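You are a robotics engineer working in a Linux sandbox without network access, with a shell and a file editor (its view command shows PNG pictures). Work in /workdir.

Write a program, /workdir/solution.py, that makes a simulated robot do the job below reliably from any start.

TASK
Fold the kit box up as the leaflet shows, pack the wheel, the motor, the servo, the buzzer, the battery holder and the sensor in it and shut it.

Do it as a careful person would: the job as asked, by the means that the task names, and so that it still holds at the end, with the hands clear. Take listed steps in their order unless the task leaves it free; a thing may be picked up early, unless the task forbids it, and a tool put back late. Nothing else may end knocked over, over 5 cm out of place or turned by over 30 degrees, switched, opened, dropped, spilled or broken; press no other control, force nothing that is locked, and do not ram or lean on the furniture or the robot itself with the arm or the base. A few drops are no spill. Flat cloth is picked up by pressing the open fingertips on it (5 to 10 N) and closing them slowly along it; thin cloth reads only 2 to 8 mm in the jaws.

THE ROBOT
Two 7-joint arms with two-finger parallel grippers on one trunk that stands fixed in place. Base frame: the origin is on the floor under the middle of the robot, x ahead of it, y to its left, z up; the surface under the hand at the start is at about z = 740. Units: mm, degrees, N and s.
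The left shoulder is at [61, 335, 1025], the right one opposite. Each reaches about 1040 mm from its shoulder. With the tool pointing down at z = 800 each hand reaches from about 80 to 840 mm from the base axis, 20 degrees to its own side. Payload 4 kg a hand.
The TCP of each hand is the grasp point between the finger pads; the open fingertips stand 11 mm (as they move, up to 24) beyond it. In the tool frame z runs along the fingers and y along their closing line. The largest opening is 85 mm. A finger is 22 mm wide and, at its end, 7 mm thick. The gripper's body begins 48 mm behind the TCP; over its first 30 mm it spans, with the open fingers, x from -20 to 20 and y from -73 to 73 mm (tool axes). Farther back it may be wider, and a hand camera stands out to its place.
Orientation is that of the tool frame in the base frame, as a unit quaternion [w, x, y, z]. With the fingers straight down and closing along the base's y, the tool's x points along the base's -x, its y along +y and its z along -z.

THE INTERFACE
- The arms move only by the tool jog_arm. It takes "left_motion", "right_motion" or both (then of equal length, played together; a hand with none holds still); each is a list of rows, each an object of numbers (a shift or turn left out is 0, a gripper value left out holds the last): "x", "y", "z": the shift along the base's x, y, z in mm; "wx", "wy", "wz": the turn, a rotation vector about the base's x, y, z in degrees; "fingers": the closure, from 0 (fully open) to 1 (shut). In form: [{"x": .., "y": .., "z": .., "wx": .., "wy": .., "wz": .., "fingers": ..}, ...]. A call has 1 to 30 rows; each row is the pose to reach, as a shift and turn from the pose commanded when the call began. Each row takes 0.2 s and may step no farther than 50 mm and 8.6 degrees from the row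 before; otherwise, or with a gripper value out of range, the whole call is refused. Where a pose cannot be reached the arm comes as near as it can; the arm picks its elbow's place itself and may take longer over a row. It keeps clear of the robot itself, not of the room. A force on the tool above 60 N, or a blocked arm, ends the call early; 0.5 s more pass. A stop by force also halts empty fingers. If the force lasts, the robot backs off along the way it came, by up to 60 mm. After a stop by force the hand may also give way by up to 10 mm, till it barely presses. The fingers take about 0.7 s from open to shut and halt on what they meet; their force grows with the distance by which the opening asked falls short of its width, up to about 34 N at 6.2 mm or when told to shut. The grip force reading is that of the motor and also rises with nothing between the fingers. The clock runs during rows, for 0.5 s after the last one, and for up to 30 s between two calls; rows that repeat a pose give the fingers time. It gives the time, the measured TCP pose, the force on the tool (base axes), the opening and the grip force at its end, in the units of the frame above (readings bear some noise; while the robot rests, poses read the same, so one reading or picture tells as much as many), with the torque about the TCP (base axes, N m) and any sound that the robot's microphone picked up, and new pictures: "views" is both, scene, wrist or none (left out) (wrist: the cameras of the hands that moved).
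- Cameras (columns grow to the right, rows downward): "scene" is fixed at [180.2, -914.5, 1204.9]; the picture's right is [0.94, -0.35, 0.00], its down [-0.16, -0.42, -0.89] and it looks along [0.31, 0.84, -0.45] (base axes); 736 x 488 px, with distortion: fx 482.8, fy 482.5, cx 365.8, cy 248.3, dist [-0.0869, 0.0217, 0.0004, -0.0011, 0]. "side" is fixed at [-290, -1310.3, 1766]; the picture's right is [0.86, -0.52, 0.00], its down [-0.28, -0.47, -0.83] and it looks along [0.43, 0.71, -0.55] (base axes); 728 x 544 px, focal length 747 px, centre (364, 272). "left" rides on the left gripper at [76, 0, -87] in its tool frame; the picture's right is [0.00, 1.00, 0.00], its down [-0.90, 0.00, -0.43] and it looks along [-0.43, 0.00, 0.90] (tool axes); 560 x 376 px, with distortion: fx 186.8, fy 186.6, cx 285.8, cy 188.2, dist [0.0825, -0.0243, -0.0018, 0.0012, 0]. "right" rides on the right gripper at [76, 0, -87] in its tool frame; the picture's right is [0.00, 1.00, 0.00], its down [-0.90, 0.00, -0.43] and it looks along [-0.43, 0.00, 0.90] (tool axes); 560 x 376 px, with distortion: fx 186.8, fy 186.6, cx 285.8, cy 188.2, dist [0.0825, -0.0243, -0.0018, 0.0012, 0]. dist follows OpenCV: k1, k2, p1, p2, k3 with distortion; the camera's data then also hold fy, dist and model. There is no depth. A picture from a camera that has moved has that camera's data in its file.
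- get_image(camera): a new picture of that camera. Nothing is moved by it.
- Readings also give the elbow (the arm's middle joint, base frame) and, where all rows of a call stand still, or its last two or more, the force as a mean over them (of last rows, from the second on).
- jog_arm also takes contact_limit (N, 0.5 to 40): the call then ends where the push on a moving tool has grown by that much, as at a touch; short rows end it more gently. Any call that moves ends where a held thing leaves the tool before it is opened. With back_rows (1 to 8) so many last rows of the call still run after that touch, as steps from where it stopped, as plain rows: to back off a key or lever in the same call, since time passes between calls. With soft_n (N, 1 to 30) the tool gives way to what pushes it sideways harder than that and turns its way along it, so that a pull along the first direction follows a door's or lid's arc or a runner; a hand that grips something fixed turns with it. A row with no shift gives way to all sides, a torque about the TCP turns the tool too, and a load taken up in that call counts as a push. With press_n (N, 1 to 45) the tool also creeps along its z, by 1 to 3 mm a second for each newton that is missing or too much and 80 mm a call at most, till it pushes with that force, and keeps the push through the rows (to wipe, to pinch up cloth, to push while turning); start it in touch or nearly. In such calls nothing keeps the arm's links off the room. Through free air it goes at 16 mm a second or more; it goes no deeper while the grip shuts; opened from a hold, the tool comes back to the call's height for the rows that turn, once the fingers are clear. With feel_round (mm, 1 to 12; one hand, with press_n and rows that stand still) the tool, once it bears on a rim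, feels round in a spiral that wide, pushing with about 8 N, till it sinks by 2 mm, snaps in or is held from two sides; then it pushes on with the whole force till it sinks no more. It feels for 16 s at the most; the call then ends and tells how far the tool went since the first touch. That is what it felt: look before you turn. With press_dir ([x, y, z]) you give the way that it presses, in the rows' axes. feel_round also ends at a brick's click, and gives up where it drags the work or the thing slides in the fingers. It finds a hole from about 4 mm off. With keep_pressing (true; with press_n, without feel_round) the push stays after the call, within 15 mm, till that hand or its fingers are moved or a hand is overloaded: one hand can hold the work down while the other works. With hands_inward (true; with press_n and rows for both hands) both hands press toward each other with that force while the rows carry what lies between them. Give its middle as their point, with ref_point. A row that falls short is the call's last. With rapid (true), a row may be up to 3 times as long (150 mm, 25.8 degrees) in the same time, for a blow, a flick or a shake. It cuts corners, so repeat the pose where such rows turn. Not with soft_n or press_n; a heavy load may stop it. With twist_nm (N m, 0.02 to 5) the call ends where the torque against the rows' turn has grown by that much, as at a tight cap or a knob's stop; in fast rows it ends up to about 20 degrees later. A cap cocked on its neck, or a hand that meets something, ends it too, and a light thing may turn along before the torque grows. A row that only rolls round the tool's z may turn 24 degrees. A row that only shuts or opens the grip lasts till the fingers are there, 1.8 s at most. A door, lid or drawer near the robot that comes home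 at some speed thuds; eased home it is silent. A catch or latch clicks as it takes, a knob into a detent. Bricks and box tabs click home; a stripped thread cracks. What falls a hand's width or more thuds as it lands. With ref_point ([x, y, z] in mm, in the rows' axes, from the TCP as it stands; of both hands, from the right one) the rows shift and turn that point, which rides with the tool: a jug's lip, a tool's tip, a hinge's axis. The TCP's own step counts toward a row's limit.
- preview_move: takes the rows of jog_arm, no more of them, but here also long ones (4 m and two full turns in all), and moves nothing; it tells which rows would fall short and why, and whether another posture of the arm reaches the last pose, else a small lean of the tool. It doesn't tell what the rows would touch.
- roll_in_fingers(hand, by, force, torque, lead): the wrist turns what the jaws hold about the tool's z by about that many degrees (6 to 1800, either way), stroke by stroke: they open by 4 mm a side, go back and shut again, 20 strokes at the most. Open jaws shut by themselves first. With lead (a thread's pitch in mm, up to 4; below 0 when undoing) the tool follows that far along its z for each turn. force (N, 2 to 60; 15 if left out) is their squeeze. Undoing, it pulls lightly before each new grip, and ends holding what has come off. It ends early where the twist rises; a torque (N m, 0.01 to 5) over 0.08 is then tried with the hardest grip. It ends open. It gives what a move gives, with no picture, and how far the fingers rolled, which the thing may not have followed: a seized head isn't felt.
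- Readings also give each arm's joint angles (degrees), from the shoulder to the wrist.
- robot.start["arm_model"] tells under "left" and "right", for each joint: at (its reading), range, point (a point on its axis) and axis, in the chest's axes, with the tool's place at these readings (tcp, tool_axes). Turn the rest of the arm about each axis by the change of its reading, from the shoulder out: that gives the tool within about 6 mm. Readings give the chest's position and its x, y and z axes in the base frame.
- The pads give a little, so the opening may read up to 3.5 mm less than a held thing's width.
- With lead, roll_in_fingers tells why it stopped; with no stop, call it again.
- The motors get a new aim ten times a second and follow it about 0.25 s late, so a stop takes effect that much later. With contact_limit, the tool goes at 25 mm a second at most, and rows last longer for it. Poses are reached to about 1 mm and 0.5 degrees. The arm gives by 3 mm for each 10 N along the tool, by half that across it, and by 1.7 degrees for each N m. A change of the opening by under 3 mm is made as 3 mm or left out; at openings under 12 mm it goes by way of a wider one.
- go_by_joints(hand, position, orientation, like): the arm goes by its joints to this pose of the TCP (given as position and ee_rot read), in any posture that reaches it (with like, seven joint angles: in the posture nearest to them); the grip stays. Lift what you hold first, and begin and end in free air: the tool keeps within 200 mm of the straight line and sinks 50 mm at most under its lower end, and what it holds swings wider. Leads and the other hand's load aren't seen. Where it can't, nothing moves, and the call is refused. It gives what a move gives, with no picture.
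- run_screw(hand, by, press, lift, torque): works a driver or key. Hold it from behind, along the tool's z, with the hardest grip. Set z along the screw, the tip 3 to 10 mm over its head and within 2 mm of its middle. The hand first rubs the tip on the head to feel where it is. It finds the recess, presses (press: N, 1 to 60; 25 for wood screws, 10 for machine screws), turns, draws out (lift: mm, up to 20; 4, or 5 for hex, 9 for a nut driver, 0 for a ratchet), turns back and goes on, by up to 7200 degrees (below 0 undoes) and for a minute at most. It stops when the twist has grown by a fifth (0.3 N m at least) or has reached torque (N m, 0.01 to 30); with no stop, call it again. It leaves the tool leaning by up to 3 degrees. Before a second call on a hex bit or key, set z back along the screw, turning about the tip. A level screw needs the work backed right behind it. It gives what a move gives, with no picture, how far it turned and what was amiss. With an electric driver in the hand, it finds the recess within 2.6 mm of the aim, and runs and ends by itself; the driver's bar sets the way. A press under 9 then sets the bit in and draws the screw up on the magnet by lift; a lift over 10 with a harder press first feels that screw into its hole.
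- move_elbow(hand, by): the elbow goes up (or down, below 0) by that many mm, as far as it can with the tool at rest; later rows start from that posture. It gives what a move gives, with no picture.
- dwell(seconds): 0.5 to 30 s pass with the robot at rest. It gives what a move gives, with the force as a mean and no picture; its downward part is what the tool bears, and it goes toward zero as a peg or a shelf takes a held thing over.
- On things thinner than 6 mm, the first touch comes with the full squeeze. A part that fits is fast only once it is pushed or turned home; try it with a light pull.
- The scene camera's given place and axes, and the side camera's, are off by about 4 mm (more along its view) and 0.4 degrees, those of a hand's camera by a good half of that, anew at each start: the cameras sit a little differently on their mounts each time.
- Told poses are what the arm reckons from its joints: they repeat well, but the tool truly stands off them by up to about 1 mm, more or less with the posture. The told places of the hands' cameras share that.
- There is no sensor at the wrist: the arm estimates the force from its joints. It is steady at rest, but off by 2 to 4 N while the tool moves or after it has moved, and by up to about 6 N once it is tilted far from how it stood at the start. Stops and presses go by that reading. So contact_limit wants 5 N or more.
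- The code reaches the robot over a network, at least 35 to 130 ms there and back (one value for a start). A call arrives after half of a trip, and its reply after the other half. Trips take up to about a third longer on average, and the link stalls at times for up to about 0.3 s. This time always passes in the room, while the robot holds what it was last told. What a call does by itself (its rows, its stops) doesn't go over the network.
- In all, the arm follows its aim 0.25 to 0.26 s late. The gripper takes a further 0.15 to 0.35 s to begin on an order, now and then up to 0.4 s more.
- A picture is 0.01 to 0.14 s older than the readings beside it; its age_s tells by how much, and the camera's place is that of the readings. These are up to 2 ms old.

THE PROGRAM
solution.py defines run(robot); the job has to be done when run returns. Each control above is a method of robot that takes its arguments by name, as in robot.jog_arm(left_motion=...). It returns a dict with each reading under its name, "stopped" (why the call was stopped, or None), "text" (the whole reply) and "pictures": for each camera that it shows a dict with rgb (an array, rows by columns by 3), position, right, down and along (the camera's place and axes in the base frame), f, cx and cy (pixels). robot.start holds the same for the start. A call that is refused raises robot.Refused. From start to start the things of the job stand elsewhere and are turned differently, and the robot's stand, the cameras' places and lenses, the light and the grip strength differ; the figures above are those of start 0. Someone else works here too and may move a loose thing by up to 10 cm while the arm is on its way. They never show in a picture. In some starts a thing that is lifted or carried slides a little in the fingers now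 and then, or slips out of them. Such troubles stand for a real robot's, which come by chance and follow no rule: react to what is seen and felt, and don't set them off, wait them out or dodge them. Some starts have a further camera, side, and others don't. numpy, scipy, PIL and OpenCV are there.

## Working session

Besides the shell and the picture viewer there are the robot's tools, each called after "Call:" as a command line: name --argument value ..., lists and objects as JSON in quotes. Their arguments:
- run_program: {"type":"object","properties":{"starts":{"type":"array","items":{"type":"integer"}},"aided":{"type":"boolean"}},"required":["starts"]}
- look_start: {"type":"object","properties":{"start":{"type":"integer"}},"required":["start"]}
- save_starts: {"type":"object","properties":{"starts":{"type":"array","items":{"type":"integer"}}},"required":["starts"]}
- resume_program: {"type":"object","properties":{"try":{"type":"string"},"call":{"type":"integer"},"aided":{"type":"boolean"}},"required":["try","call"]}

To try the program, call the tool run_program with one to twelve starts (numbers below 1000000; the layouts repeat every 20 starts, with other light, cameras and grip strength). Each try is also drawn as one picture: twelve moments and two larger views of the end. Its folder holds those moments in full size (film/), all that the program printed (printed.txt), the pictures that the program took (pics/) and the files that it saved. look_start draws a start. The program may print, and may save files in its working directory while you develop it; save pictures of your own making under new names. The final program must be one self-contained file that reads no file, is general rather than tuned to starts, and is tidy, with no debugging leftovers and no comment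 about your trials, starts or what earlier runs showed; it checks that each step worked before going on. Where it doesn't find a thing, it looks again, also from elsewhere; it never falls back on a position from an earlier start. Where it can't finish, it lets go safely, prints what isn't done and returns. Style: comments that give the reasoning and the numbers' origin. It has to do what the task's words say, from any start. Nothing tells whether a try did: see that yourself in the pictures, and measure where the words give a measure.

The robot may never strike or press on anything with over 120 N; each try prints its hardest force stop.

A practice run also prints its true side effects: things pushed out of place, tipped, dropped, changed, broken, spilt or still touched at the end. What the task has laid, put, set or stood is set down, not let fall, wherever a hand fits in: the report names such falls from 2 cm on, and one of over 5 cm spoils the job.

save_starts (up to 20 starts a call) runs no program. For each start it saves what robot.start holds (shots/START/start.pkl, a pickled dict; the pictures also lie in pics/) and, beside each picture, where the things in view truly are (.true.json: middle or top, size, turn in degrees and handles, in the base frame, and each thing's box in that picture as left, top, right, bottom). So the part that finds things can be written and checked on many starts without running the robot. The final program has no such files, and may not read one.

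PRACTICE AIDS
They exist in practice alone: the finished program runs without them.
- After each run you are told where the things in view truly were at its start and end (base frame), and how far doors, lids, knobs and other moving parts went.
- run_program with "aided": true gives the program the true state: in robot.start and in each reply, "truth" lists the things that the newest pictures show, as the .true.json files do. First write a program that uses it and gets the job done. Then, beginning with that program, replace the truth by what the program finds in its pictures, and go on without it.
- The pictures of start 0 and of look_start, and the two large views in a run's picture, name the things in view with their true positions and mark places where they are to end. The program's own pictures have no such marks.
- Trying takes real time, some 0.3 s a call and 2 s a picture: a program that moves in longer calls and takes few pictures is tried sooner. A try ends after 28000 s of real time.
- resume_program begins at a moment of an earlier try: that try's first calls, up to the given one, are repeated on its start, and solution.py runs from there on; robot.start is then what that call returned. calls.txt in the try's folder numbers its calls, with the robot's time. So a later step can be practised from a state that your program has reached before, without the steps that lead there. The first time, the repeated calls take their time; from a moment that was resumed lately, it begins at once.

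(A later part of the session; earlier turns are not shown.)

View /workdir/v/m.png

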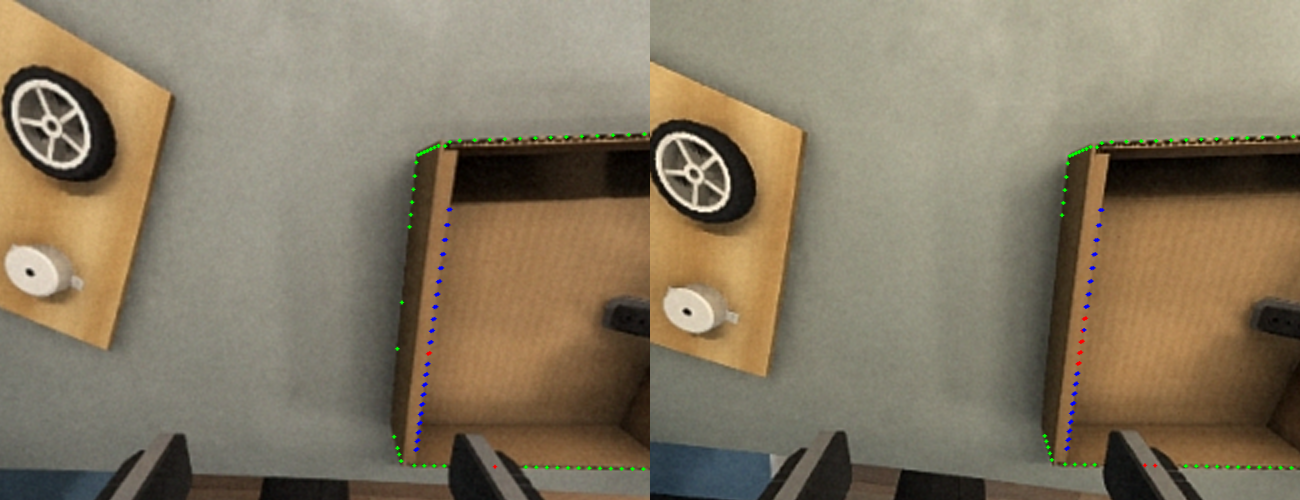

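```bash
cd /workdir; wc -l src/*; cat src/a_base.py src/b_box.py
```

```text
   66 src/a_base.py
  129 src/b_box.py
  247 src/c_see.py
  152 src/d_parts.py
  244 src/e_arm.py
  644 src/f_fold.py
  215 src/f_pack.py
   73 src/g_run.py
 1770 total
"""Folds the kit box as its leaflet shows, packs the six parts and shuts the lid.

Units are mm, degrees, N and s.  Most poses are given in the box frame: its origin is on the
table under the middle of the box's floor, Y points to the front wall (the one that rolls over),
X to the far side and Z up.
"""
import re
from contextlib import suppress
from functools import partial

import cv2
import numpy as np
from scipy import ndimage
from scipy.spatial.transform import Rotation

HANDS = ("left", "right")
TABLE = 740.0  # the table's height, from the task
EX, EY, EZ = np.eye(3)
TRIES = 3  # for each step


class GiveUp(Exception):
    """The job can't go on safely."""


# ---------------------------------------------------------------------------- geometry

def vec(*values):
    return np.array(values, float)


def unit(v):
    return v / np.linalg.norm(v, axis=-1, keepdims=True)


def sin(angle):
    return np.sin(np.radians(angle))


def cos(angle):
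    return np.cos(np.radians(angle))


def wrap(angle, period=360):
    return (angle + period / 2) % period - period / 2


def turn(axis, angle):
    """The matrix of a turn about a unit axis."""
    k = np.array([[0, -axis[2], axis[1]], [axis[2], 0, -axis[0]], [-axis[1], axis[0], 0]])
    return np.eye(3) + sin(angle) * k + (1 - cos(angle)) * k @ k


def turned(points, yaw):
    """Points of the plane, turned about its origin."""
    return points @ turn(EZ, yaw)[:2, :2].T


def from_rotvec(rotvec):
    return Rotation.from_rotvec(rotvec, degrees=True).as_matrix()


def to_rotvec(matrix):
    return Rotation.from_matrix(matrix).as_rotvec(degrees=True)


# ---------------------------------------------------------------------------- the box

HALF = 1.5  # half the card's thickness; the hinges lie at this height
WALL = 53.5  # a wall's height between its hinges
LID = 172.0  # the lid's depth between its hinges


def both_halves(half):
    return half + [(-x, y) for x, y in reversed(half)]


def cutting_pattern():
    """Each panel's parent, a point on its hinge, its way out from there and its flat outline.

    The sizes are measured on rectified pictures of the flat blank.
    """
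    panels = {
        "floor": (None, None, None, both_halves([(96.5, -91.5), (96.5, 91.5)])),
        "front": ("floor", (0, 91.5), EY, both_halves([(96.5, 91.5), (96.5, 145)])),
        "top": ("front", (0, 145), EY, both_halves([(94, 145), (94, 151.5)])),
        "inner": ("top", (0, 151.5), EY, both_halves([(94, 151.5), (91, 203)])),
        "back": ("floor", (0, -91.5), -EY, both_halves([(96.5, -145), (96.5, -91.5)])),
        "lid": ("back", (0, -145), -EY, both_halves([(92, -317), (92, -145)])),
        "flap": ("lid", (0, -317), -EY, both_halves([(75.5, -361.5), (86.5, -317)])),
    }
    for s in (-1, 1):
        def mirrored(points, e=1):
            return [(s * x, e * y) for x, y in points]
        panels["side", s] = ("floor", (s * 96.5, 0), s * EX, mirrored(
            [(96.5, -88), (149.3, -88), (149.3, 88), (96.5, 88)]))
        for e in (-1, 1):
            panels["ear", s, e] = (("side", s), (0, e * 88), e * EY, mirrored(
                [(99.5, 88), (147.5, 88), (147.5, 129.5), (137.5, 148), (99.5, 148)], e))
        panels["wing", s] = ("lid", (s * 92, 0), s * EX, mirrored(
            [(92, -150), (105, -155), (117, -166), (127, -181), (136.5, -200), (136.5, -294.5),
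             (92, -309.5)]))
    return panels


PANELS = cutting_pattern()
HINGES = [name for name in PANELS if name != "floor"]


class Box:
    """The box's place (x, y, z, yaw) and the angle of each hinge, 0 being flat."""

    def __init__(self, x, y, yaw):
        self.values = {"x": x, "y": y, "z": TABLE, "yaw": yaw, **dict.fromkeys(HINGES, 0.0)}

    def __getitem__(self, key):
        return self.values[key]

    def changed(self, changes):
        box = Box(0, 0, 0)
        box.values = {**self.values, **changes}
        return box

    @property
    def origin(self):
        return vec(self["x"], self["y"], self["z"])

    @property
    def axes(self):
        return turn(EZ, self["yaw"])

    def local(self, place):
        """The box-frame X and Y of a place on the table."""
        return turned(place - self.origin[:2], -self["yaw"])

    def placed(self, x, y):
        """The place on the table that has this X and Y in the box frame."""
        return self.origin[:2] + turned(vec(x, y), self["yaw"])

    def frames(self):
        """For each panel, the turn and shift that take its flat mid-plane to the base frame."""
        frames = {"floor": (self.axes, self.origin + HALF * EZ)}
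        for name in HINGES:
            parent, hinge, out, _ = PANELS[name]
            r, t = frames[parent]
            fold, hinge = turn(vec(out[1], -out[0], 0), self[name]), vec(*hinge, 0)
            frames[name] = (r @ fold, t + r @ (hinge - fold @ hinge))
        return frames


def panel_sides(name):
    """Yields the ends and the outward normal of each side of a panel's outline."""
    corners = np.array([(*p, 0) for p in PANELS[name][3]], float)
    for a, b in zip(corners, np.roll(corners, -1, 0)):
        out = unit(np.cross(b - a, EZ))
        yield a, b, out * np.sign(out @ (a - corners.mean(0)))


def panel_faces(name):
    """The panel as a convex slab: the normals and offsets of its faces."""
    faces = [(out, out @ a) for a, _, out in panel_sides(name)] + [(EZ, HALF), (-EZ, HALF)]
    return np.array([n for n, _ in faces]), np.array([d for _, d in faces])


def edge_samples():
    """Points 7 mm apart on every panel's outline, with what is known of each."""
    rows = []
    for index, name in enumerate(PANELS):
        for a, b, out in panel_sides(name):
            length = np.linalg.norm(b - a)
            own_hinge = name != "floor" and out @ PANELS[name][2] < -0.99 and abs(
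                out @ (a - vec(*PANELS[name][1], 0))) < 0.1
            count = int(length // 7) if length > 12 else 0
            for k in range(count):
                rows.append((index, a + (b - a) * (k + 0.5) / count, unit(b - a), out, own_hinge))
    return [np.array(column) for column in zip(*rows)]


FACES = {name: panel_faces(name) for name in PANELS}
EDGE_PANEL, EDGE_POINT, EDGE_ALONG, EDGE_OUT, EDGE_IS_HINGE = edge_samples()


def first_hit(frames, eye, points):
    """How far from the eye the ray towards each point first meets the box (inf if never)."""
    rays, nearest = unit(points - eye), np.full(len(points), np.inf)
    for name, (r, t) in frames.items():
        normals, offsets = FACES[name]
        slope = rays @ r @ normals.T + 1e-12
        reach = (offsets - normals @ ((eye - t) @ r)) / slope
        enter = np.where(slope < 0, reach, 0).max(1)
        leave = np.where(slope > 0, reach, np.inf).min(1)
        nearest = np.minimum(nearest, np.where(enter < leave, enter, np.inf))
    return nearest
```

```bash
cd /workdir; cat src/f_fold.py
```

```text
# ---------------------------------------------------------------------------- poses on the box

def outward(angle):
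    """The way a back panel runs that stands `angle` degrees up from flat."""
    return vec(0, -cos(angle), sin(angle))


def inward(angle):
    """The normal of that panel's inner face."""
    return vec(0, sin(angle), cos(angle))


def on_lid(back, lid, way, off=0.0):
    """The point `way` up the lid's middle and `off` to its inside, at these hinge angles."""
    return (vec(0, -91.5, HALF) + WALL * outward(back) + way * outward(back + lid)
            + off * inward(back + lid))


def forward(angle):
    """The way a front panel runs that stands `angle` degrees up from flat."""
    return vec(0, cos(angle), sin(angle))


def on_front(front, top, inner, way, off=0.0):
    """The point `way` down the inner wall and `off` to its outside; angles are from flat."""
    return (vec(0, 91.5, HALF) + WALL * forward(front) + 6.5 * forward(top)
            + way * forward(inner) + off * forward(inner - 90))


def jaws(first, second):
    """Both fingertips' inner edges at two points of the YZ plane, the camera to the far side."""
    y = unit(second - first)
    return tips((first + second) / 2, axes_from(y, np.cross(EX, y)), np.linalg.norm(second - first))


def astride_lid(lid, way=60):
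    """One fingertip behind the upright back wall, the other `way` up the lid at this angle."""
    return jaws(on_lid(90, lid, way, -HALF), vec(0, -94.5, 44))


def tucking(y, z):
    """The upper corners of the open fingertips at this place before the flap.

    Leaning by 48 degrees, the fingers pass between the lid's edge and the wall's top.
    """
    return tips(vec(0, y, z), down(90, -48), OPEN, x=-PAD)


# Ways to pin the floor, each leaning away from where the other hand works.  Spread fingers also
# keep the box from turning when its lid is pushed sideways.
HOLD_AT_FRONT = "left", tips(vec(0, 55, 2 * HALF), down(0, -35))
HOLD_AT_BACK = "right", tips(vec(0, -50, 2 * HALF), down(0, 35))
HOLD_SPREAD = "left", tips(vec(0, 15, 2 * HALF), down(90, -10), 80, x=PAD)


class Rake:
    """Poses of the two fingertips, side by side along a panel's free edge."""

    def __init__(self, foot, out, along, camera_out=False, gap=OPEN):
        self.foot, self.out, self.along, self.gap = foot, out, along, gap
        self.camera = 1 if camera_out else -1

    def at(self, way, z, lean=0.0, other=None):
        """The leading corners `way` out from the foot at height z; the second may be elsewhere."""
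        half = (self.gap / 2 + 3.5) * self.along  # to the middle of a 7 mm finger
        first, second = (self.foot + w * self.out + h * EZ + side
                         for (w, h), side in (((way, z), half), (other or (way, z), -half)))
        y = unit(first - second)
        y = y * np.sign(y @ np.cross(-EZ, self.camera * self.out))
        z = -(cos(lean) * EZ + sin(lean) * self.out)
        return tips((first + second) / 2, axes_from(y, unit(z - y * (y @ z))), self.gap,
                    x=-self.camera * PAD)

    def under(self, hinge, length, angle, lean, below, beyond):
        """The fingers carrying the edge of a strip that stands `angle` up from its hinge.

        Their tips lie `below` the edge, and their faces press `beyond` it.
        """
        return self.at(hinge + length * cos(angle) - below * sin(lean) - beyond * cos(lean),
                       HALF + length * sin(angle) - below * cos(lean) + beyond * sin(lean), lean)


# ---------------------------------------------------------------------------- folding

# A crease springs back: bent to a peak and held for 4 s, it rests at about 0.65 (peak - 12).
SET_TIME = 4.0
LOW = -0.5  # fingertips at this height graze the table, and so meet the whole of a card's edge
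STAGGER = 8.0  # keeps the second finger off an edge, though the first gives way by some 4 mm


def rest_angle(peak):
    return 0.65 * (peak - 12)


class Folder:
    """The steps of the leaflet, with the looks that guide and check them."""

    def __init__(self, robot):
        self.arms = Arms(robot)
        self.mounts = dict.fromkeys(HANDS, np.zeros(6))
        self.box = None
        self.first_x = None  # where the blank lay: beyond that, the leaflet may stand
        self.room = None  # where the blank is to be folded

    def move(self, side, *poses, **options):
        return self.arms.move({side: [pose.on(self.box) for pose in poses]}, **options)

    def travel(self, side, pose):
        self.arms.travel(side, pose.on(self.box))

    # ---- looking

    def view_from(self, side, x, y, z, azimuth):
        self.travel(side, tips(vec(x, y, z), down(azimuth), OPEN))
        return self.arms.view(side)

    def go_aside(self, side, higher=0):
        """Takes a hand to where it overlooks its end of the box and is out of the other's way."""
        if side == "left":
            y, z, azimuth = (80, 170, 90) if self.box["inner"] > 60 else (160, 150, -90)
        else:
            y, z, azimuth = (-210, 300, 90) if self.box["back"] > 5 else (-150, 150, 90)
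        self.travel(side, tips(vec(0, y, z + higher), down(azimuth), OPEN))

    def overview(self, side, higher=0):
        self.go_aside(side, higher)
        return self.arms.view(side)

    def expect(self, changes):
        self.box = self.box.changed(changes)

    def look(self, views, *hinges, spans=(0, 30, 110)):
        """Finds the box anew with the angles of these hinges, searching ever wider for it.

        Returns the share of its outline that is found: over a half for a true fit, less otherwise.
        """
        springy = {"back": 10, "lid": 10, "flap": 4} if self.box["back"] > 5 else {}
        free = {"x": 5, "y": 5, "yaw": 2, **springy, **dict.fromkeys(hinges, 10)}
        best, most = self.box, 0.35
        for span in spans:
            guess = search_near(self.box, views, self.mounts, span) if span else self.box
            box, _, found = fit_box(guess, views, self.mounts, free)
            if found > most:
                best, most = box, found + 0.05
            if found > 0.5:
                break
        self.box = best
        return found

    def locate(self, side):
        """Looks for the box, from higher up if need be: no step begins on a guess."""
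        if not any(self.look([self.overview(side, higher)]) > 0.4 for higher in (0, 50, 100)):
            raise GiveUp("the box isn't to be seen as it should be")

    def folded(self, views, goal, slack=25):
        """Whether these hinges have come to their angles, rather than stopped on the way there."""
        before = {hinge: self.box[hinge] for hinge in goal}
        panels = list({panel for hinge in goal for panel in family(hinge)})
        self.expect(goal)
        self.look(views, *goal, spans=(0, 30))

        def rating(box):
            return likeness(box, views, self.mounts, panels, 2)
        short = max((self.box.changed({hinge: before[hinge] + k * (goal[hinge] - before[hinge])
                                       for hinge in goal}) for k in np.arange(0, 0.71, 0.05)),
                    key=rating)
        # A panel seen edge on shows little either way; four more edge samples are real evidence.
        if rating(short) > rating(self.box) + 4:
            self.box = short
        return (self.look(views, *goal) > 0.4
                and all(abs(self.box[hinge] - goal[hinge]) < slack for hinge in goal))

    def lies_at(self, side, x, y):
        self.look([self.overview(side)])
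        return np.hypot(self.box["x"] - x, self.box["y"] - y) < 35 and abs(self.box["yaw"]) < 15

    # ---- finding the blank and making room for the work

    def find(self):
        """Finds the blank from where the right hand starts, or else from elsewhere."""
        place = {"x": 10, "y": 10, "yaw": 3}
        for lookout in (None, (450, -200), (400, -420), (450, 0)):
            if lookout:
                self.arms.travel("right", tips(vec(*lookout, TABLE + 300), down(90), OPEN))
            views = [self.arms.view("right")]
            self.box = find_blank(views, self.mounts)
            if fit_box(self.box, views, self.mounts, place)[2] < 0.3:
                continue
            # Views from three sides also tell how the camera sits on its mount.
            views += [self.view_from("right", 0, y, 160, azimuth)
                      for y, azimuth in ((-60, -50), (-130, 20), (-30, 120))]
            box, mounts, found = fit_box(self.box, views, self.mounts, place, calibrate=["right"])
            if found > 0.6:
                self.box, self.mounts, self.first_x = box, mounts, box["x"]
                # The front fingers need 255 mm before the box's middle, the left arm y below -140.
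                board = board_edge(box, views, mounts, min(self.first_x + 35, 450))
                self.room = min(self.first_x - 30, 450), min(board - 255, -140)
                return
        raise GiveUp("the flat box isn't to be seen")

    def aim_left_camera(self):
        """Tells how the left camera sits on its mount, from the blank as the right one saw it."""
        self.look([self.view_from("right", 0, -230, 160, 90)])
        views = [self.view_from("left", x, 110, 160, azimuth) for x, azimuth in ((40, -150), (-10, 0))]
        _, self.mounts, _ = fit_box(self.box, views, self.mounts, {"x": 0.5, "y": 0.5, "yaw": 0.1},
                                    calibrate=["left"])

    def make_room(self):
        """Slides the blank square to the robot, and clear of the parts' board and the leaflet."""
        goal = self.box.changed({"x": self.room[0], "y": self.room[1], "yaw": 0})
        touch = {"left": tips(vec(0, 55, 2 * HALF + 5), down(0, -25)),
                 "right": tips(vec(0, -260, 2 * HALF + 5), down(0, 25))}
        for side in ("right", "left"):
            self.travel(side, touch[side].raised(100))
        self.arms.move({side: [pose.on(self.box)] for side, pose in touch.items()})
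        self.arms.slide({side: pose.on(goal) for side, pose in touch.items()})
        self.box = goal
        for side in HANDS:
            self.arms.lift(side, 60)

    def draw_out(self):
        """Slides the box out with the holding hand: its near side is too close to the shoulder."""
        shift = min(self.first_x + 35, 460) - self.box["x"]
        if shift > 15:
            self.arms.let_go("left", 0)
            self.arms.slide({"left": self.arms.aim["left"].shifted(shift * EX)})
            self.expect({"x": self.box["x"] + shift})
            self.arms.lift("left", 70)

    def wing_room(self):
        """Where the right hand reaches both wings without folding its elbow to the end."""
        return min(self.first_x + 65, 455), -195

    def shift_box(self):
        """Takes the box by its locked front wall and slides it to where the wings are turned."""
        self.release()
        grip = tips(vec(0, 88.3, 25), down(0))
        self.travel("left", grip.opened(50).raised(80))
        self.move("left", grip.opened(50))
        self.move("left", grip)
        self.expect(dict(zip(("x", "y", "yaw"), (*self.wing_room(), 0))))
        self.move("left", grip, step=15, twist=2)
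        self.move("left", grip.opened(40))
        self.move("left", grip.opened(40).raised(80))

    # ---- holding the box while the other hand works

    def release(self):
        for side in list(self.arms.holding):
            self.arms.let_go(side, 100)
            self.go_aside(side)

    def pin(self, side, pose, force):
        """Has this hand take over, and press the box down at this pose."""
        self.release()
        self.locate(side)
        self.travel(side, pose.raised(90))
        self.move(side, pose.raised(8))
        self.arms.hold(side, force)
        if self.arms.pose(side).position[2] < pose.on(self.box).position[2] - 15:
            raise Mishap("the holding fingers have slipped off")

    def hold_floor(self, side, pose):
        if side not in self.arms.holding:
            self.pin(side, pose, 35)
            self.locate("left" if side == "right" else "right")

    def hold_front(self, tilt, force):
        """Pins the locked front wall with the open left fingers, leaning away from the lid.

        Its top is only 7 mm wide.  Set a little askew, one of the fingers is sure to land on it.
        """
        axes = turn(EZ, 3.5) @ down(90, -tilt)
        self.pin("left", tips(vec(0, 90, 56), axes, OPEN, x=PAD), force)

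    def feel_edge(self, side, rake, edge):
        """Corrects the box's place by a touch on an edge, which is surer than the cameras' 3 mm."""
        touch = rake.at(edge - 4, LOW, other=(edge - 4 + STAGGER, LOW))
        self.move(side, rake.at(edge + 5, LOW, other=(edge + 5 + STAGGER, LOW)), touch, step=5)
        out = self.box.axes @ rake.out
        short = (self.arms.pose(side).position - touch.on(self.box).position) @ out
        # Set askew, the finger meets the edge 1 mm before its middle gets there.
        if short > 1.5:
            x, y, _ = self.box.origin + (short - 5) * out
            self.expect({"x": x, "y": y})

    def get_under(self, side, rake, edge, squeeze, rise):
        """Gets both fingertips below an edge that lies flat on the table.

        One finger presses against the edge and lifts it by friction, the other takes it over
        lower down, and the first then follows.
        """
        near, far = edge - squeeze, edge - squeeze + STAGGER
        self.move(side, *(rake.at(edge + 6, z, other=(edge + 6 + STAGGER, z)) for z in (90, 8)))
        self.feel_edge(side, rake, edge)
        self.move(side, rake.at(near, LOW, other=(far, LOW)), step=5)
        self.move(side, rake.at(near, rise, other=(far, LOW)),
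                  *(rake.at(*first, other=(near, LOW))
                    for first in ((near, rise), (far, rise), (far, LOW), (near, LOW))), step=2.7)

    # ---- steps 2 and 3: sides and ears

    def fold_side(self, s):
        self.hold_floor(*HOLD_AT_FRONT)
        if s < 0:
            self.draw_out()
            self.hold_floor(*HOLD_AT_FRONT)
        self.travel("right", tips(vec(s * 150, -20, 130), down(0), OPEN))
        self.raise_side(s)
        self.crease_side(s)

    def raise_side(self, s):
        width = 52.5
        self.arms.ease("left", -4 * s * self.box.axes[:, 0])
        rake = Rake(vec(s * 96.5, -20, 0), s * EX, EY, camera_out=s > 0)
        self.get_under("right", rake, width, 7, 9)
        poses = []
        for angle, below, beyond in ((15, 7, 7), (25, 8, 6), (35, 8, 5), (50, 11, 3), (70, 12, 2),
                                     (100, 14, 2)):
            poses.append(rake.at(width * cos(angle) + HALF * sin(angle) - beyond,
                                 HALF + width * sin(angle) - HALF * cos(angle) - below))
        self.move("right", *poses, step=6)
        self.move("right", rake.at(width + 3, 22))

    def crease_side(self, s):
        rake = Rake(vec(s * 96.5, -35, 0), s * EX, EY, camera_out=s > 0, gap=0)
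        peak = 155 if s < 0 else 163

        def arc(angle):
            return rake.at(42.5 * cos(angle) + HALF * sin(angle),
< truncated lines 331-344 >
... else 0)
        return tips(vec(s * 97, e * 88, 22) + 46 * way, down(azimuth), gap)

    def turn_ear_in(self, s, e, peak=148):
        side, now = "left" if e > 0 else "right", self.box["ear", s, e]
        self.hold_floor(*(HOLD_AT_BACK if e > 0 else HOLD_AT_FRONT))
        start = self.ear_pose(s, e, now, 50)
        self.travel(side, start.raised(80))
        self.move(side, start)
        self.move(side, start.opened(0))
        self.move(side, *(self.ear_pose(s, e, a, 0) for a in np.linspace(now, peak, 9)))
        self.arms.wait(SET_TIME)
        self.move(side, *(self.ear_pose(s, e, a, 0) for a in np.linspace(peak, 88, 4)))
        free = self.ear_pose(s, e, 88, 25)
        self.move(side, free)
        self.move(side, free.raised(90))

    # ---- steps 4 to 6: the front wall and its roll

    def raise_front(self):
        self.hold_floor(*HOLD_AT_BACK)
        rake = Rake(vec(0, 0, 0), EY, EX)
        self.travel("left", rake.at(210, 110))
        self.get_under("left", rake, 203, 5, 12)
        # Leaning, the fingers carry the edge with a light push; a hard one would buckle the strip.
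        self.move("left", *(rake.under(91.5, 111.5, *row) for row in (
            (10, 15, 12, 4), (16, 25, 14, 3), (25, 25, 16, 3), (40, 25, 18, 3), (55, 25, 20, 3))),
            rake.at(110, 62, 25), rake.at(97, 42, 25), rake.at(92, 40, 25), step=8)
        self.arms.wait(SET_TIME)
        self.move("left", rake.at(150, 40, 25), rake.at(190, 70, 25), rake.at(190, 130, 25), step=20)

    def crease_roll(self):
        """Grips the inner wall up to the wall top and bends both over, away from the ears."""
        def grip(front, bend, gap, way=0):
            inner = front + bend
            return Pose(on_front(front, inner, inner, 20.7 + way), down(0, inner - 90), gap)
        self.hold_floor(*HOLD_AT_BACK)
        self.travel("left", grip(50, 0, 42, 90))
        self.move("left", grip(50, 0, 42))
        self.move("left", grip(50, 0, 0))
        self.move("left", *(grip(front, bend, 0) for front, bend in (
            (48, 15), (45, 30), (40, 50), (30, 75), (20, 95), (15, 108))), step=10, twist=4)
        self.arms.wait(SET_TIME)
        self.move("left", grip(25, 60, 0), step=10, twist=4)
        self.move("left", grip(25, 60, 34))
        self.move("left", grip(25, 60, 34, 80))

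    def roll_front(self):
        """Pushes the wall upright, rolls the inner wall over the ears and pinches it home."""
        def push(front, bend, way, tilt, top, into):
            # The finger's back thickens from 7 to 13 mm; its most forward corner does the pushing.
            inner, y = front + bend, forward(180 - tilt)
            corners = (0 * y, 7 * y, 13 * y - 6 * np.cross(EX, y))
            lead = max(-corner @ forward(inner - 90) for corner in corners)
            return on_front(front, front + top, inner, way, HALF + lead - into)

        def leaning(point):
            return jaws(point - 50 * forward(135), point)

        def pinch(gap, z):
            return jaws(vec(0, 93, z), vec(0, 93 - gap, z))
        self.hold_floor(*HOLD_AT_BACK)
        self.travel("left", leaning(vec(0, 190, 130)))
        self.move("left", leaning(vec(0, 185, 60)))
        self.move("left", *(leaning(push(front, bend, 35, 45, bend - 6, 1)) for front, bend in (
            (30, 64), (45, 68), (60, 74), (72, 82), (80, 90))), step=8)
        self.move("left", *(jaws(vec(0, 93.5, z), push(90, bend, 36, 0, 90, 2)) for bend, z in (
            (100, 36), (112, 30), (125, 30), (140, 30))), twist=4)
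        self.move("left", pinch(30, 25), pinch(30, 25), step=4)
        for gap, z in ((40, 10), (40, 5), (24, 5), (18, 5)):
            self.move("left", *[pinch(gap, z)] * 3)
        self.move("left", *[pinch(10, 5).opened(0)] * 6)
        # Wall, ear and inner wall are 9 mm of card; more means that something is caught.
        rolled = self.arms.gap("left") < 12
        self.move("left", pinch(10, 5).opened(34))
        self.move("left", pinch(10, 75).opened(34))
        if rolled:
            self.press_tabs_home()

    def press_tabs_home(self):
        """Presses on the wall's top, in the middle and else over each tab, till both have clicked."""
        for x in (0, -45, 45):
            if self.arms.clicks < 2:
                self.move("left", tips(vec(x, 86, 75), down(0)))
                self.move("left", *[tips(vec(x, 86, z), down(0))
                                    for z in (56, 53, 50, 47, 44) for _ in range(5)])
                self.move("left", tips(vec(x, 86, 75), down(0)))

    def front_locked(self):
        """Locked, the roll has known angles, and it draws the sides square by their ears."""
        self.arms.lift("left", 40)
        views = [self.view_from("left", 0, 150, 170, 0)]
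        locked = {"front": 89.5, "top": 94, "inner": 85}
        if self.arms.clicks >= 2:
            self.expect({hinge: 90 for s in (-1, 1) for hinge in family(("side", s))})
        if not (self.folded(views, locked, 15) and self.arms.clicks >= 2):
            return False
        self.expect(locked)
        return True

    # ---- steps 7 and 8: back wall, wings and flap

    def raise_back(self):
        """Stands the back wall up and creases the lid's hinge by bending it over the box."""
        rake = Rake(vec(0, 0, 0), -EY, EX)
        at_end = partial(rake.under, 91.5, 269)

        def on_back(lid, way, lean):
            _, y, z = on_lid(90, lid, way, -HALF)
            return rake.at(-y, z, lean)
        self.hold_front(35, 30)
        self.look([self.view_from("right", 0, -220, 170, 90)])
        self.travel("right", rake.at(368, 110))
        self.get_under("right", rake, 361, 5, 12)
        self.move("right", *(at_end(*row) for row in (
            (3, 5, 10, 4), (6, 15, 11, 3), (10, 25, 13, 2), (20, 25, 15, 1), (35, 25, 18, 0),
            (50, 20, 20, 0), (65, 15, 22, 0), (80, 10, 22, 0))), step=12)
        over = [on_back(*row) for row in ((0, 190, 10), (15, 185, 20), (30, 165, 28),
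                                          (45, 140, 28), (58, 125, 25))]
        self.move("right", *over, step=15)
        self.arms.wait(SET_TIME)
        self.move("right", *over[-2::-1], *(at_end(angle, 10, 22, 0) for angle in (80, 70, 60)),
                  at_end(60, 10, -40, -30), step=35)
        self.arms.lift("right", 50)

    def lid_stands(self):
        return self.folded([self.view_from("right", 0, -210, 300, 90)], {"back": 44, "lid": 27}, 20)

    def fold_wing(self, s):
        self.hold_floor(*HOLD_SPREAD)
        if self.box["wing", s] < 45:
            self.turn_wing(s)
            self.look([self.overview("right")], ("wing", s))
        self.pinch_wing(s)

    def wing_frame(self, s):
        """A wing's hinge at the lid's foot, with the ways outward, inward and up the lid."""
        back, lid = self.box["back"], self.box["lid"]
        return on_lid(back, lid, 0) + s * 92 * EX, s * EX, inward(back + lid), outward(back + lid)

    def turn_wing(self, s, peak=125):
        """Grips a wing from above and turns it in, as far as the hand clears the lid."""
        foot, out, inside, up = self.wing_frame(s)
        tilt = 0 if s > 0 else 8

        def grip(angle, gap, way=0):
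            radial = cos(angle) * out + sin(angle) * inside
            z = -(cos(tilt) * up + sin(tilt) * radial)
            x = s * (cos(tilt) * radial - sin(tilt) * up)
            return Pose(foot + 29 * radial + (131 + way) * up - tip_depth(0) * z,
                        axes_from(np.cross(z, x), z), gap)
        self.travel("right", grip(0, OPEN, 90))
        self.move("right", grip(0, OPEN))
        self.move("right", grip(0, 0))
        self.move("right", *(grip(angle, 0) for angle in np.linspace(0, peak, 6)), step=15)
        self.arms.wait(SET_TIME)
        rest = rest_angle(peak)
        self.move("right", grip(100, 0), grip(rest, 0))
        self.move("right", grip(rest, 25))
        self.move("right", grip(rest, 25, 100))
        # The hand's body has pressed the flap back a little meanwhile.
        self.expect({("wing", s): 70, "flap": -10})

    def pinch_wing(self, s, peak=160):
        """Squeezes a wing against the lid, so that it rests square and will enter the box."""
        foot, out, inside, up = self.wing_frame(s)

        def astride(p, q, clear, way=131):
            # The farther in the fingers are, the more they lean, to keep the palm off the flap.
            lean = np.interp(p, [-35, 26], [26, 10])
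            z, x = -(cos(lean) * up + sin(lean) * out), cos(lean) * out - sin(lean) * up
            gap = q + HALF + clear
            return tips(foot + p * out + (q - gap / 2) * inside + way * up,
                        axes_from(np.cross(z, -x), z), gap, x=PAD)

        def squeezed(angle):
            return astride(36 * cos(angle) + HALF * sin(angle), 36 * sin(angle) - HALF * cos(angle), 0)
        # The springy lid is seen to about 7 mm: the outer finger passes its edge well clear of it.
        self.travel("right", astride(30, 25, 20, 225))
        self.move("right", astride(30, 25, 20))
        for pose in (astride(-10, 25, 20), astride(-13, 25, 10), astride(-17, 25, 0), squeezed(145),
                     squeezed(peak)):
            self.move("right", pose, step=10)
        self.arms.wait(SET_TIME)
        self.move("right", squeezed(128), astride(-5, 32, 5), astride(22, 32, 12),
                  astride(22, 32, 12, 230), step=20)

    def wing_is_square(self, s):
        """A wing that spreads by more than 6 degrees would come down on the side's top."""
        return (self.folded([self.overview("right")], {("wing", s): 91}, 20)
                and self.box["wing", s] > 84)

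    def turn_flap(self):
        """Grips the flap and bends it in, lowering the lid so that the hand stays upright."""
        def grip(back, lid, flap, gap, way=0):
            angle = back + lid + flap
            return Pose(on_lid(back, lid, LID) + (42 + way) * outward(angle),
                        down(0, 90 - angle), gap)
        self.hold_front(35, 30)
        self.locate("right")
        now = self.box["back"], self.box["lid"], max(self.box["flap"], 0)
        self.travel("right", grip(*now, OPEN, 60))
        self.move("right", grip(*now, OPEN, -5))
        self.move("right", grip(*now, 0))
        self.move("right", grip(35, 28, 30, 0), grip(22, 26, 70, 0), grip(10, 22, 106, 0),
                  step=20, twist=6)
        self.arms.wait(SET_TIME)
        self.move("right", grip(25, 26, 80, 0), grip(44, 28, 60, 0), step=20, twist=5)
        self.arms.wait(2)
        self.move("right", grip(30, 28, 60, 0))
        self.move("right", grip(30, 28, 60, 51))
        self.move("right", grip(30, 28, 60, 51, 70))
        self.expect({"back": 16, "lid": 25})

    # ---- step 9: the lid

    def behind_lid(self, z):
        return tips(vec(0, -360, z), axes_from(-inward(60), -outward(60)), y=-13)

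    def shut_lid(self):
        self.travel("right", self.behind_lid(240))
        if self.box["back"] < 70:
            self.swing_lid_over()
        else:
            self.travel("left", tucking(125, 170))
            self.move("right", astride_lid(66).shifted(vec(0, -30, 80)),
                      astride_lid(66).shifted(vec(0, -15, 0)))
        for _ in range(TRIES):
            self.tuck_flap()
            if self.press_lid():
                break
        self.move("right", astride_lid(88, 66).shifted(vec(0, -4, 6)),
                  astride_lid(88, 66).shifted(vec(0, -30, 80)))

    def swing_lid_over(self):
        """Pushes lid and back wall up from behind, and ends with a finger on each."""
        def finger(point, slope, gap=0.0, corner=(0, 0)):
            """The leading finger's corner (out from its pad, back from its tip) at a point."""
            axes = axes_from(-inward(slope), -outward(slope))
            return tips(point, axes, gap, y=-gap / 2 - corner[0]).backed(-corner[1])

        def under_edge(angle, slope, deep):
            return finger(vec(0, -91.5, HALF) + 220 * outward(angle), slope, 0, (13, deep))

        def push(back, lid, way, slope, gap=0.0):
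            meet = back + lid - slope
            corner = max(((0, 0), (7, 0), (13, 6)), key=lambda c: c[0] * cos(meet) - c[1] * sin(meet))
            return finger(on_lid(back, lid, way, -HALF), slope, gap, corner)
        self.hold_front(48, 25)
        self.move("right", self.behind_lid(30), under_edge(10, 60, 15))
        self.move("right", *(under_edge(angle, slope, 18) for angle, slope in (
            (25, 60), (40, 60), (55, 60), (70, 58), (85, 55))),
            push(60, 38, 120, 52), push(62, 36, 45, 50), step=20)
        for row in ((75, 32, 45, 52), (90, 30, 45, 58), (90, 42, 50, 62), (90, 50, 55, 66, 40),
                    (90, 62, 60, 68, 80)):
            self.move("right", push(*row), step=10)
        self.move("right", astride_lid(66), step=10)
        self.arms.let_go("left", 0)
        self.move("left", tucking(125, 80))

    def tuck_flap(self):
        """Holds the flap bent 15 degrees past square while the lid brings its edge into the box.

        Bent just square, the edge would come down on the wall's top.
        """
        self.move("left", tucking(125, 125))
        self.move("right", astride_lid(72), step=10)
        self.move("left", tucking(100, 103), tucking(68, 92), step=6)
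        for y, z, lid in ((71, 77, 84), (76, 75, 88)):
            self.arms.move({"left": [tucking(y, z).on(self.box)],
                            "right": [astride_lid(lid).on(self.box)]}, step=3)
        self.move("left", tucking(115, 95))
        self.move("right", astride_lid(88, 66), step=3)

    def press_lid(self):
        """Presses the lid home; that takes about 3 N, unless the flap is caught."""
        def on_top(z):
            return tips(vec(0, 72, z), down(90, -25), OPEN, x=PAD)
        self.move("left", tucking(115, 115), on_top(110))
        home = self.arms.feel_down("left", on_top(54).on(self.box), 14) < 6
        self.arms.wait(1)
        self.move("left", on_top(130))
        return home

    def is_shut(self):
        """A lid that stands up hides the far side's top edge, one that lies back the back wall's."""
        self.travel("right", self.behind_lid(240))
        view = self.view_from("left", -90, -20, 170, 90)
        self.expect({"back": 88, "lid": 92, "flap": 87})
        shut, *_ = fit_box(self.box, [view], self.mounts, {"x": 5, "y": 5, "yaw": 2})
        if all(outline_found(shut, view, self.mounts["left"], panels) > 0.75
               for panels in ([("side", 1)], ["back", "lid"])):
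            return True
        self.box = max((self.box.changed({"back": back, "lid": lid})
                        for back in range(16, 89, 4) for lid in range(24, 85, 4)),
                       key=lambda box: likeness(box, [view], self.mounts, reach=2))
        if self.look([view]) < 0.4:
            raise GiveUp("the lid isn't shut, and how it stands can't be made out")
        return False
```

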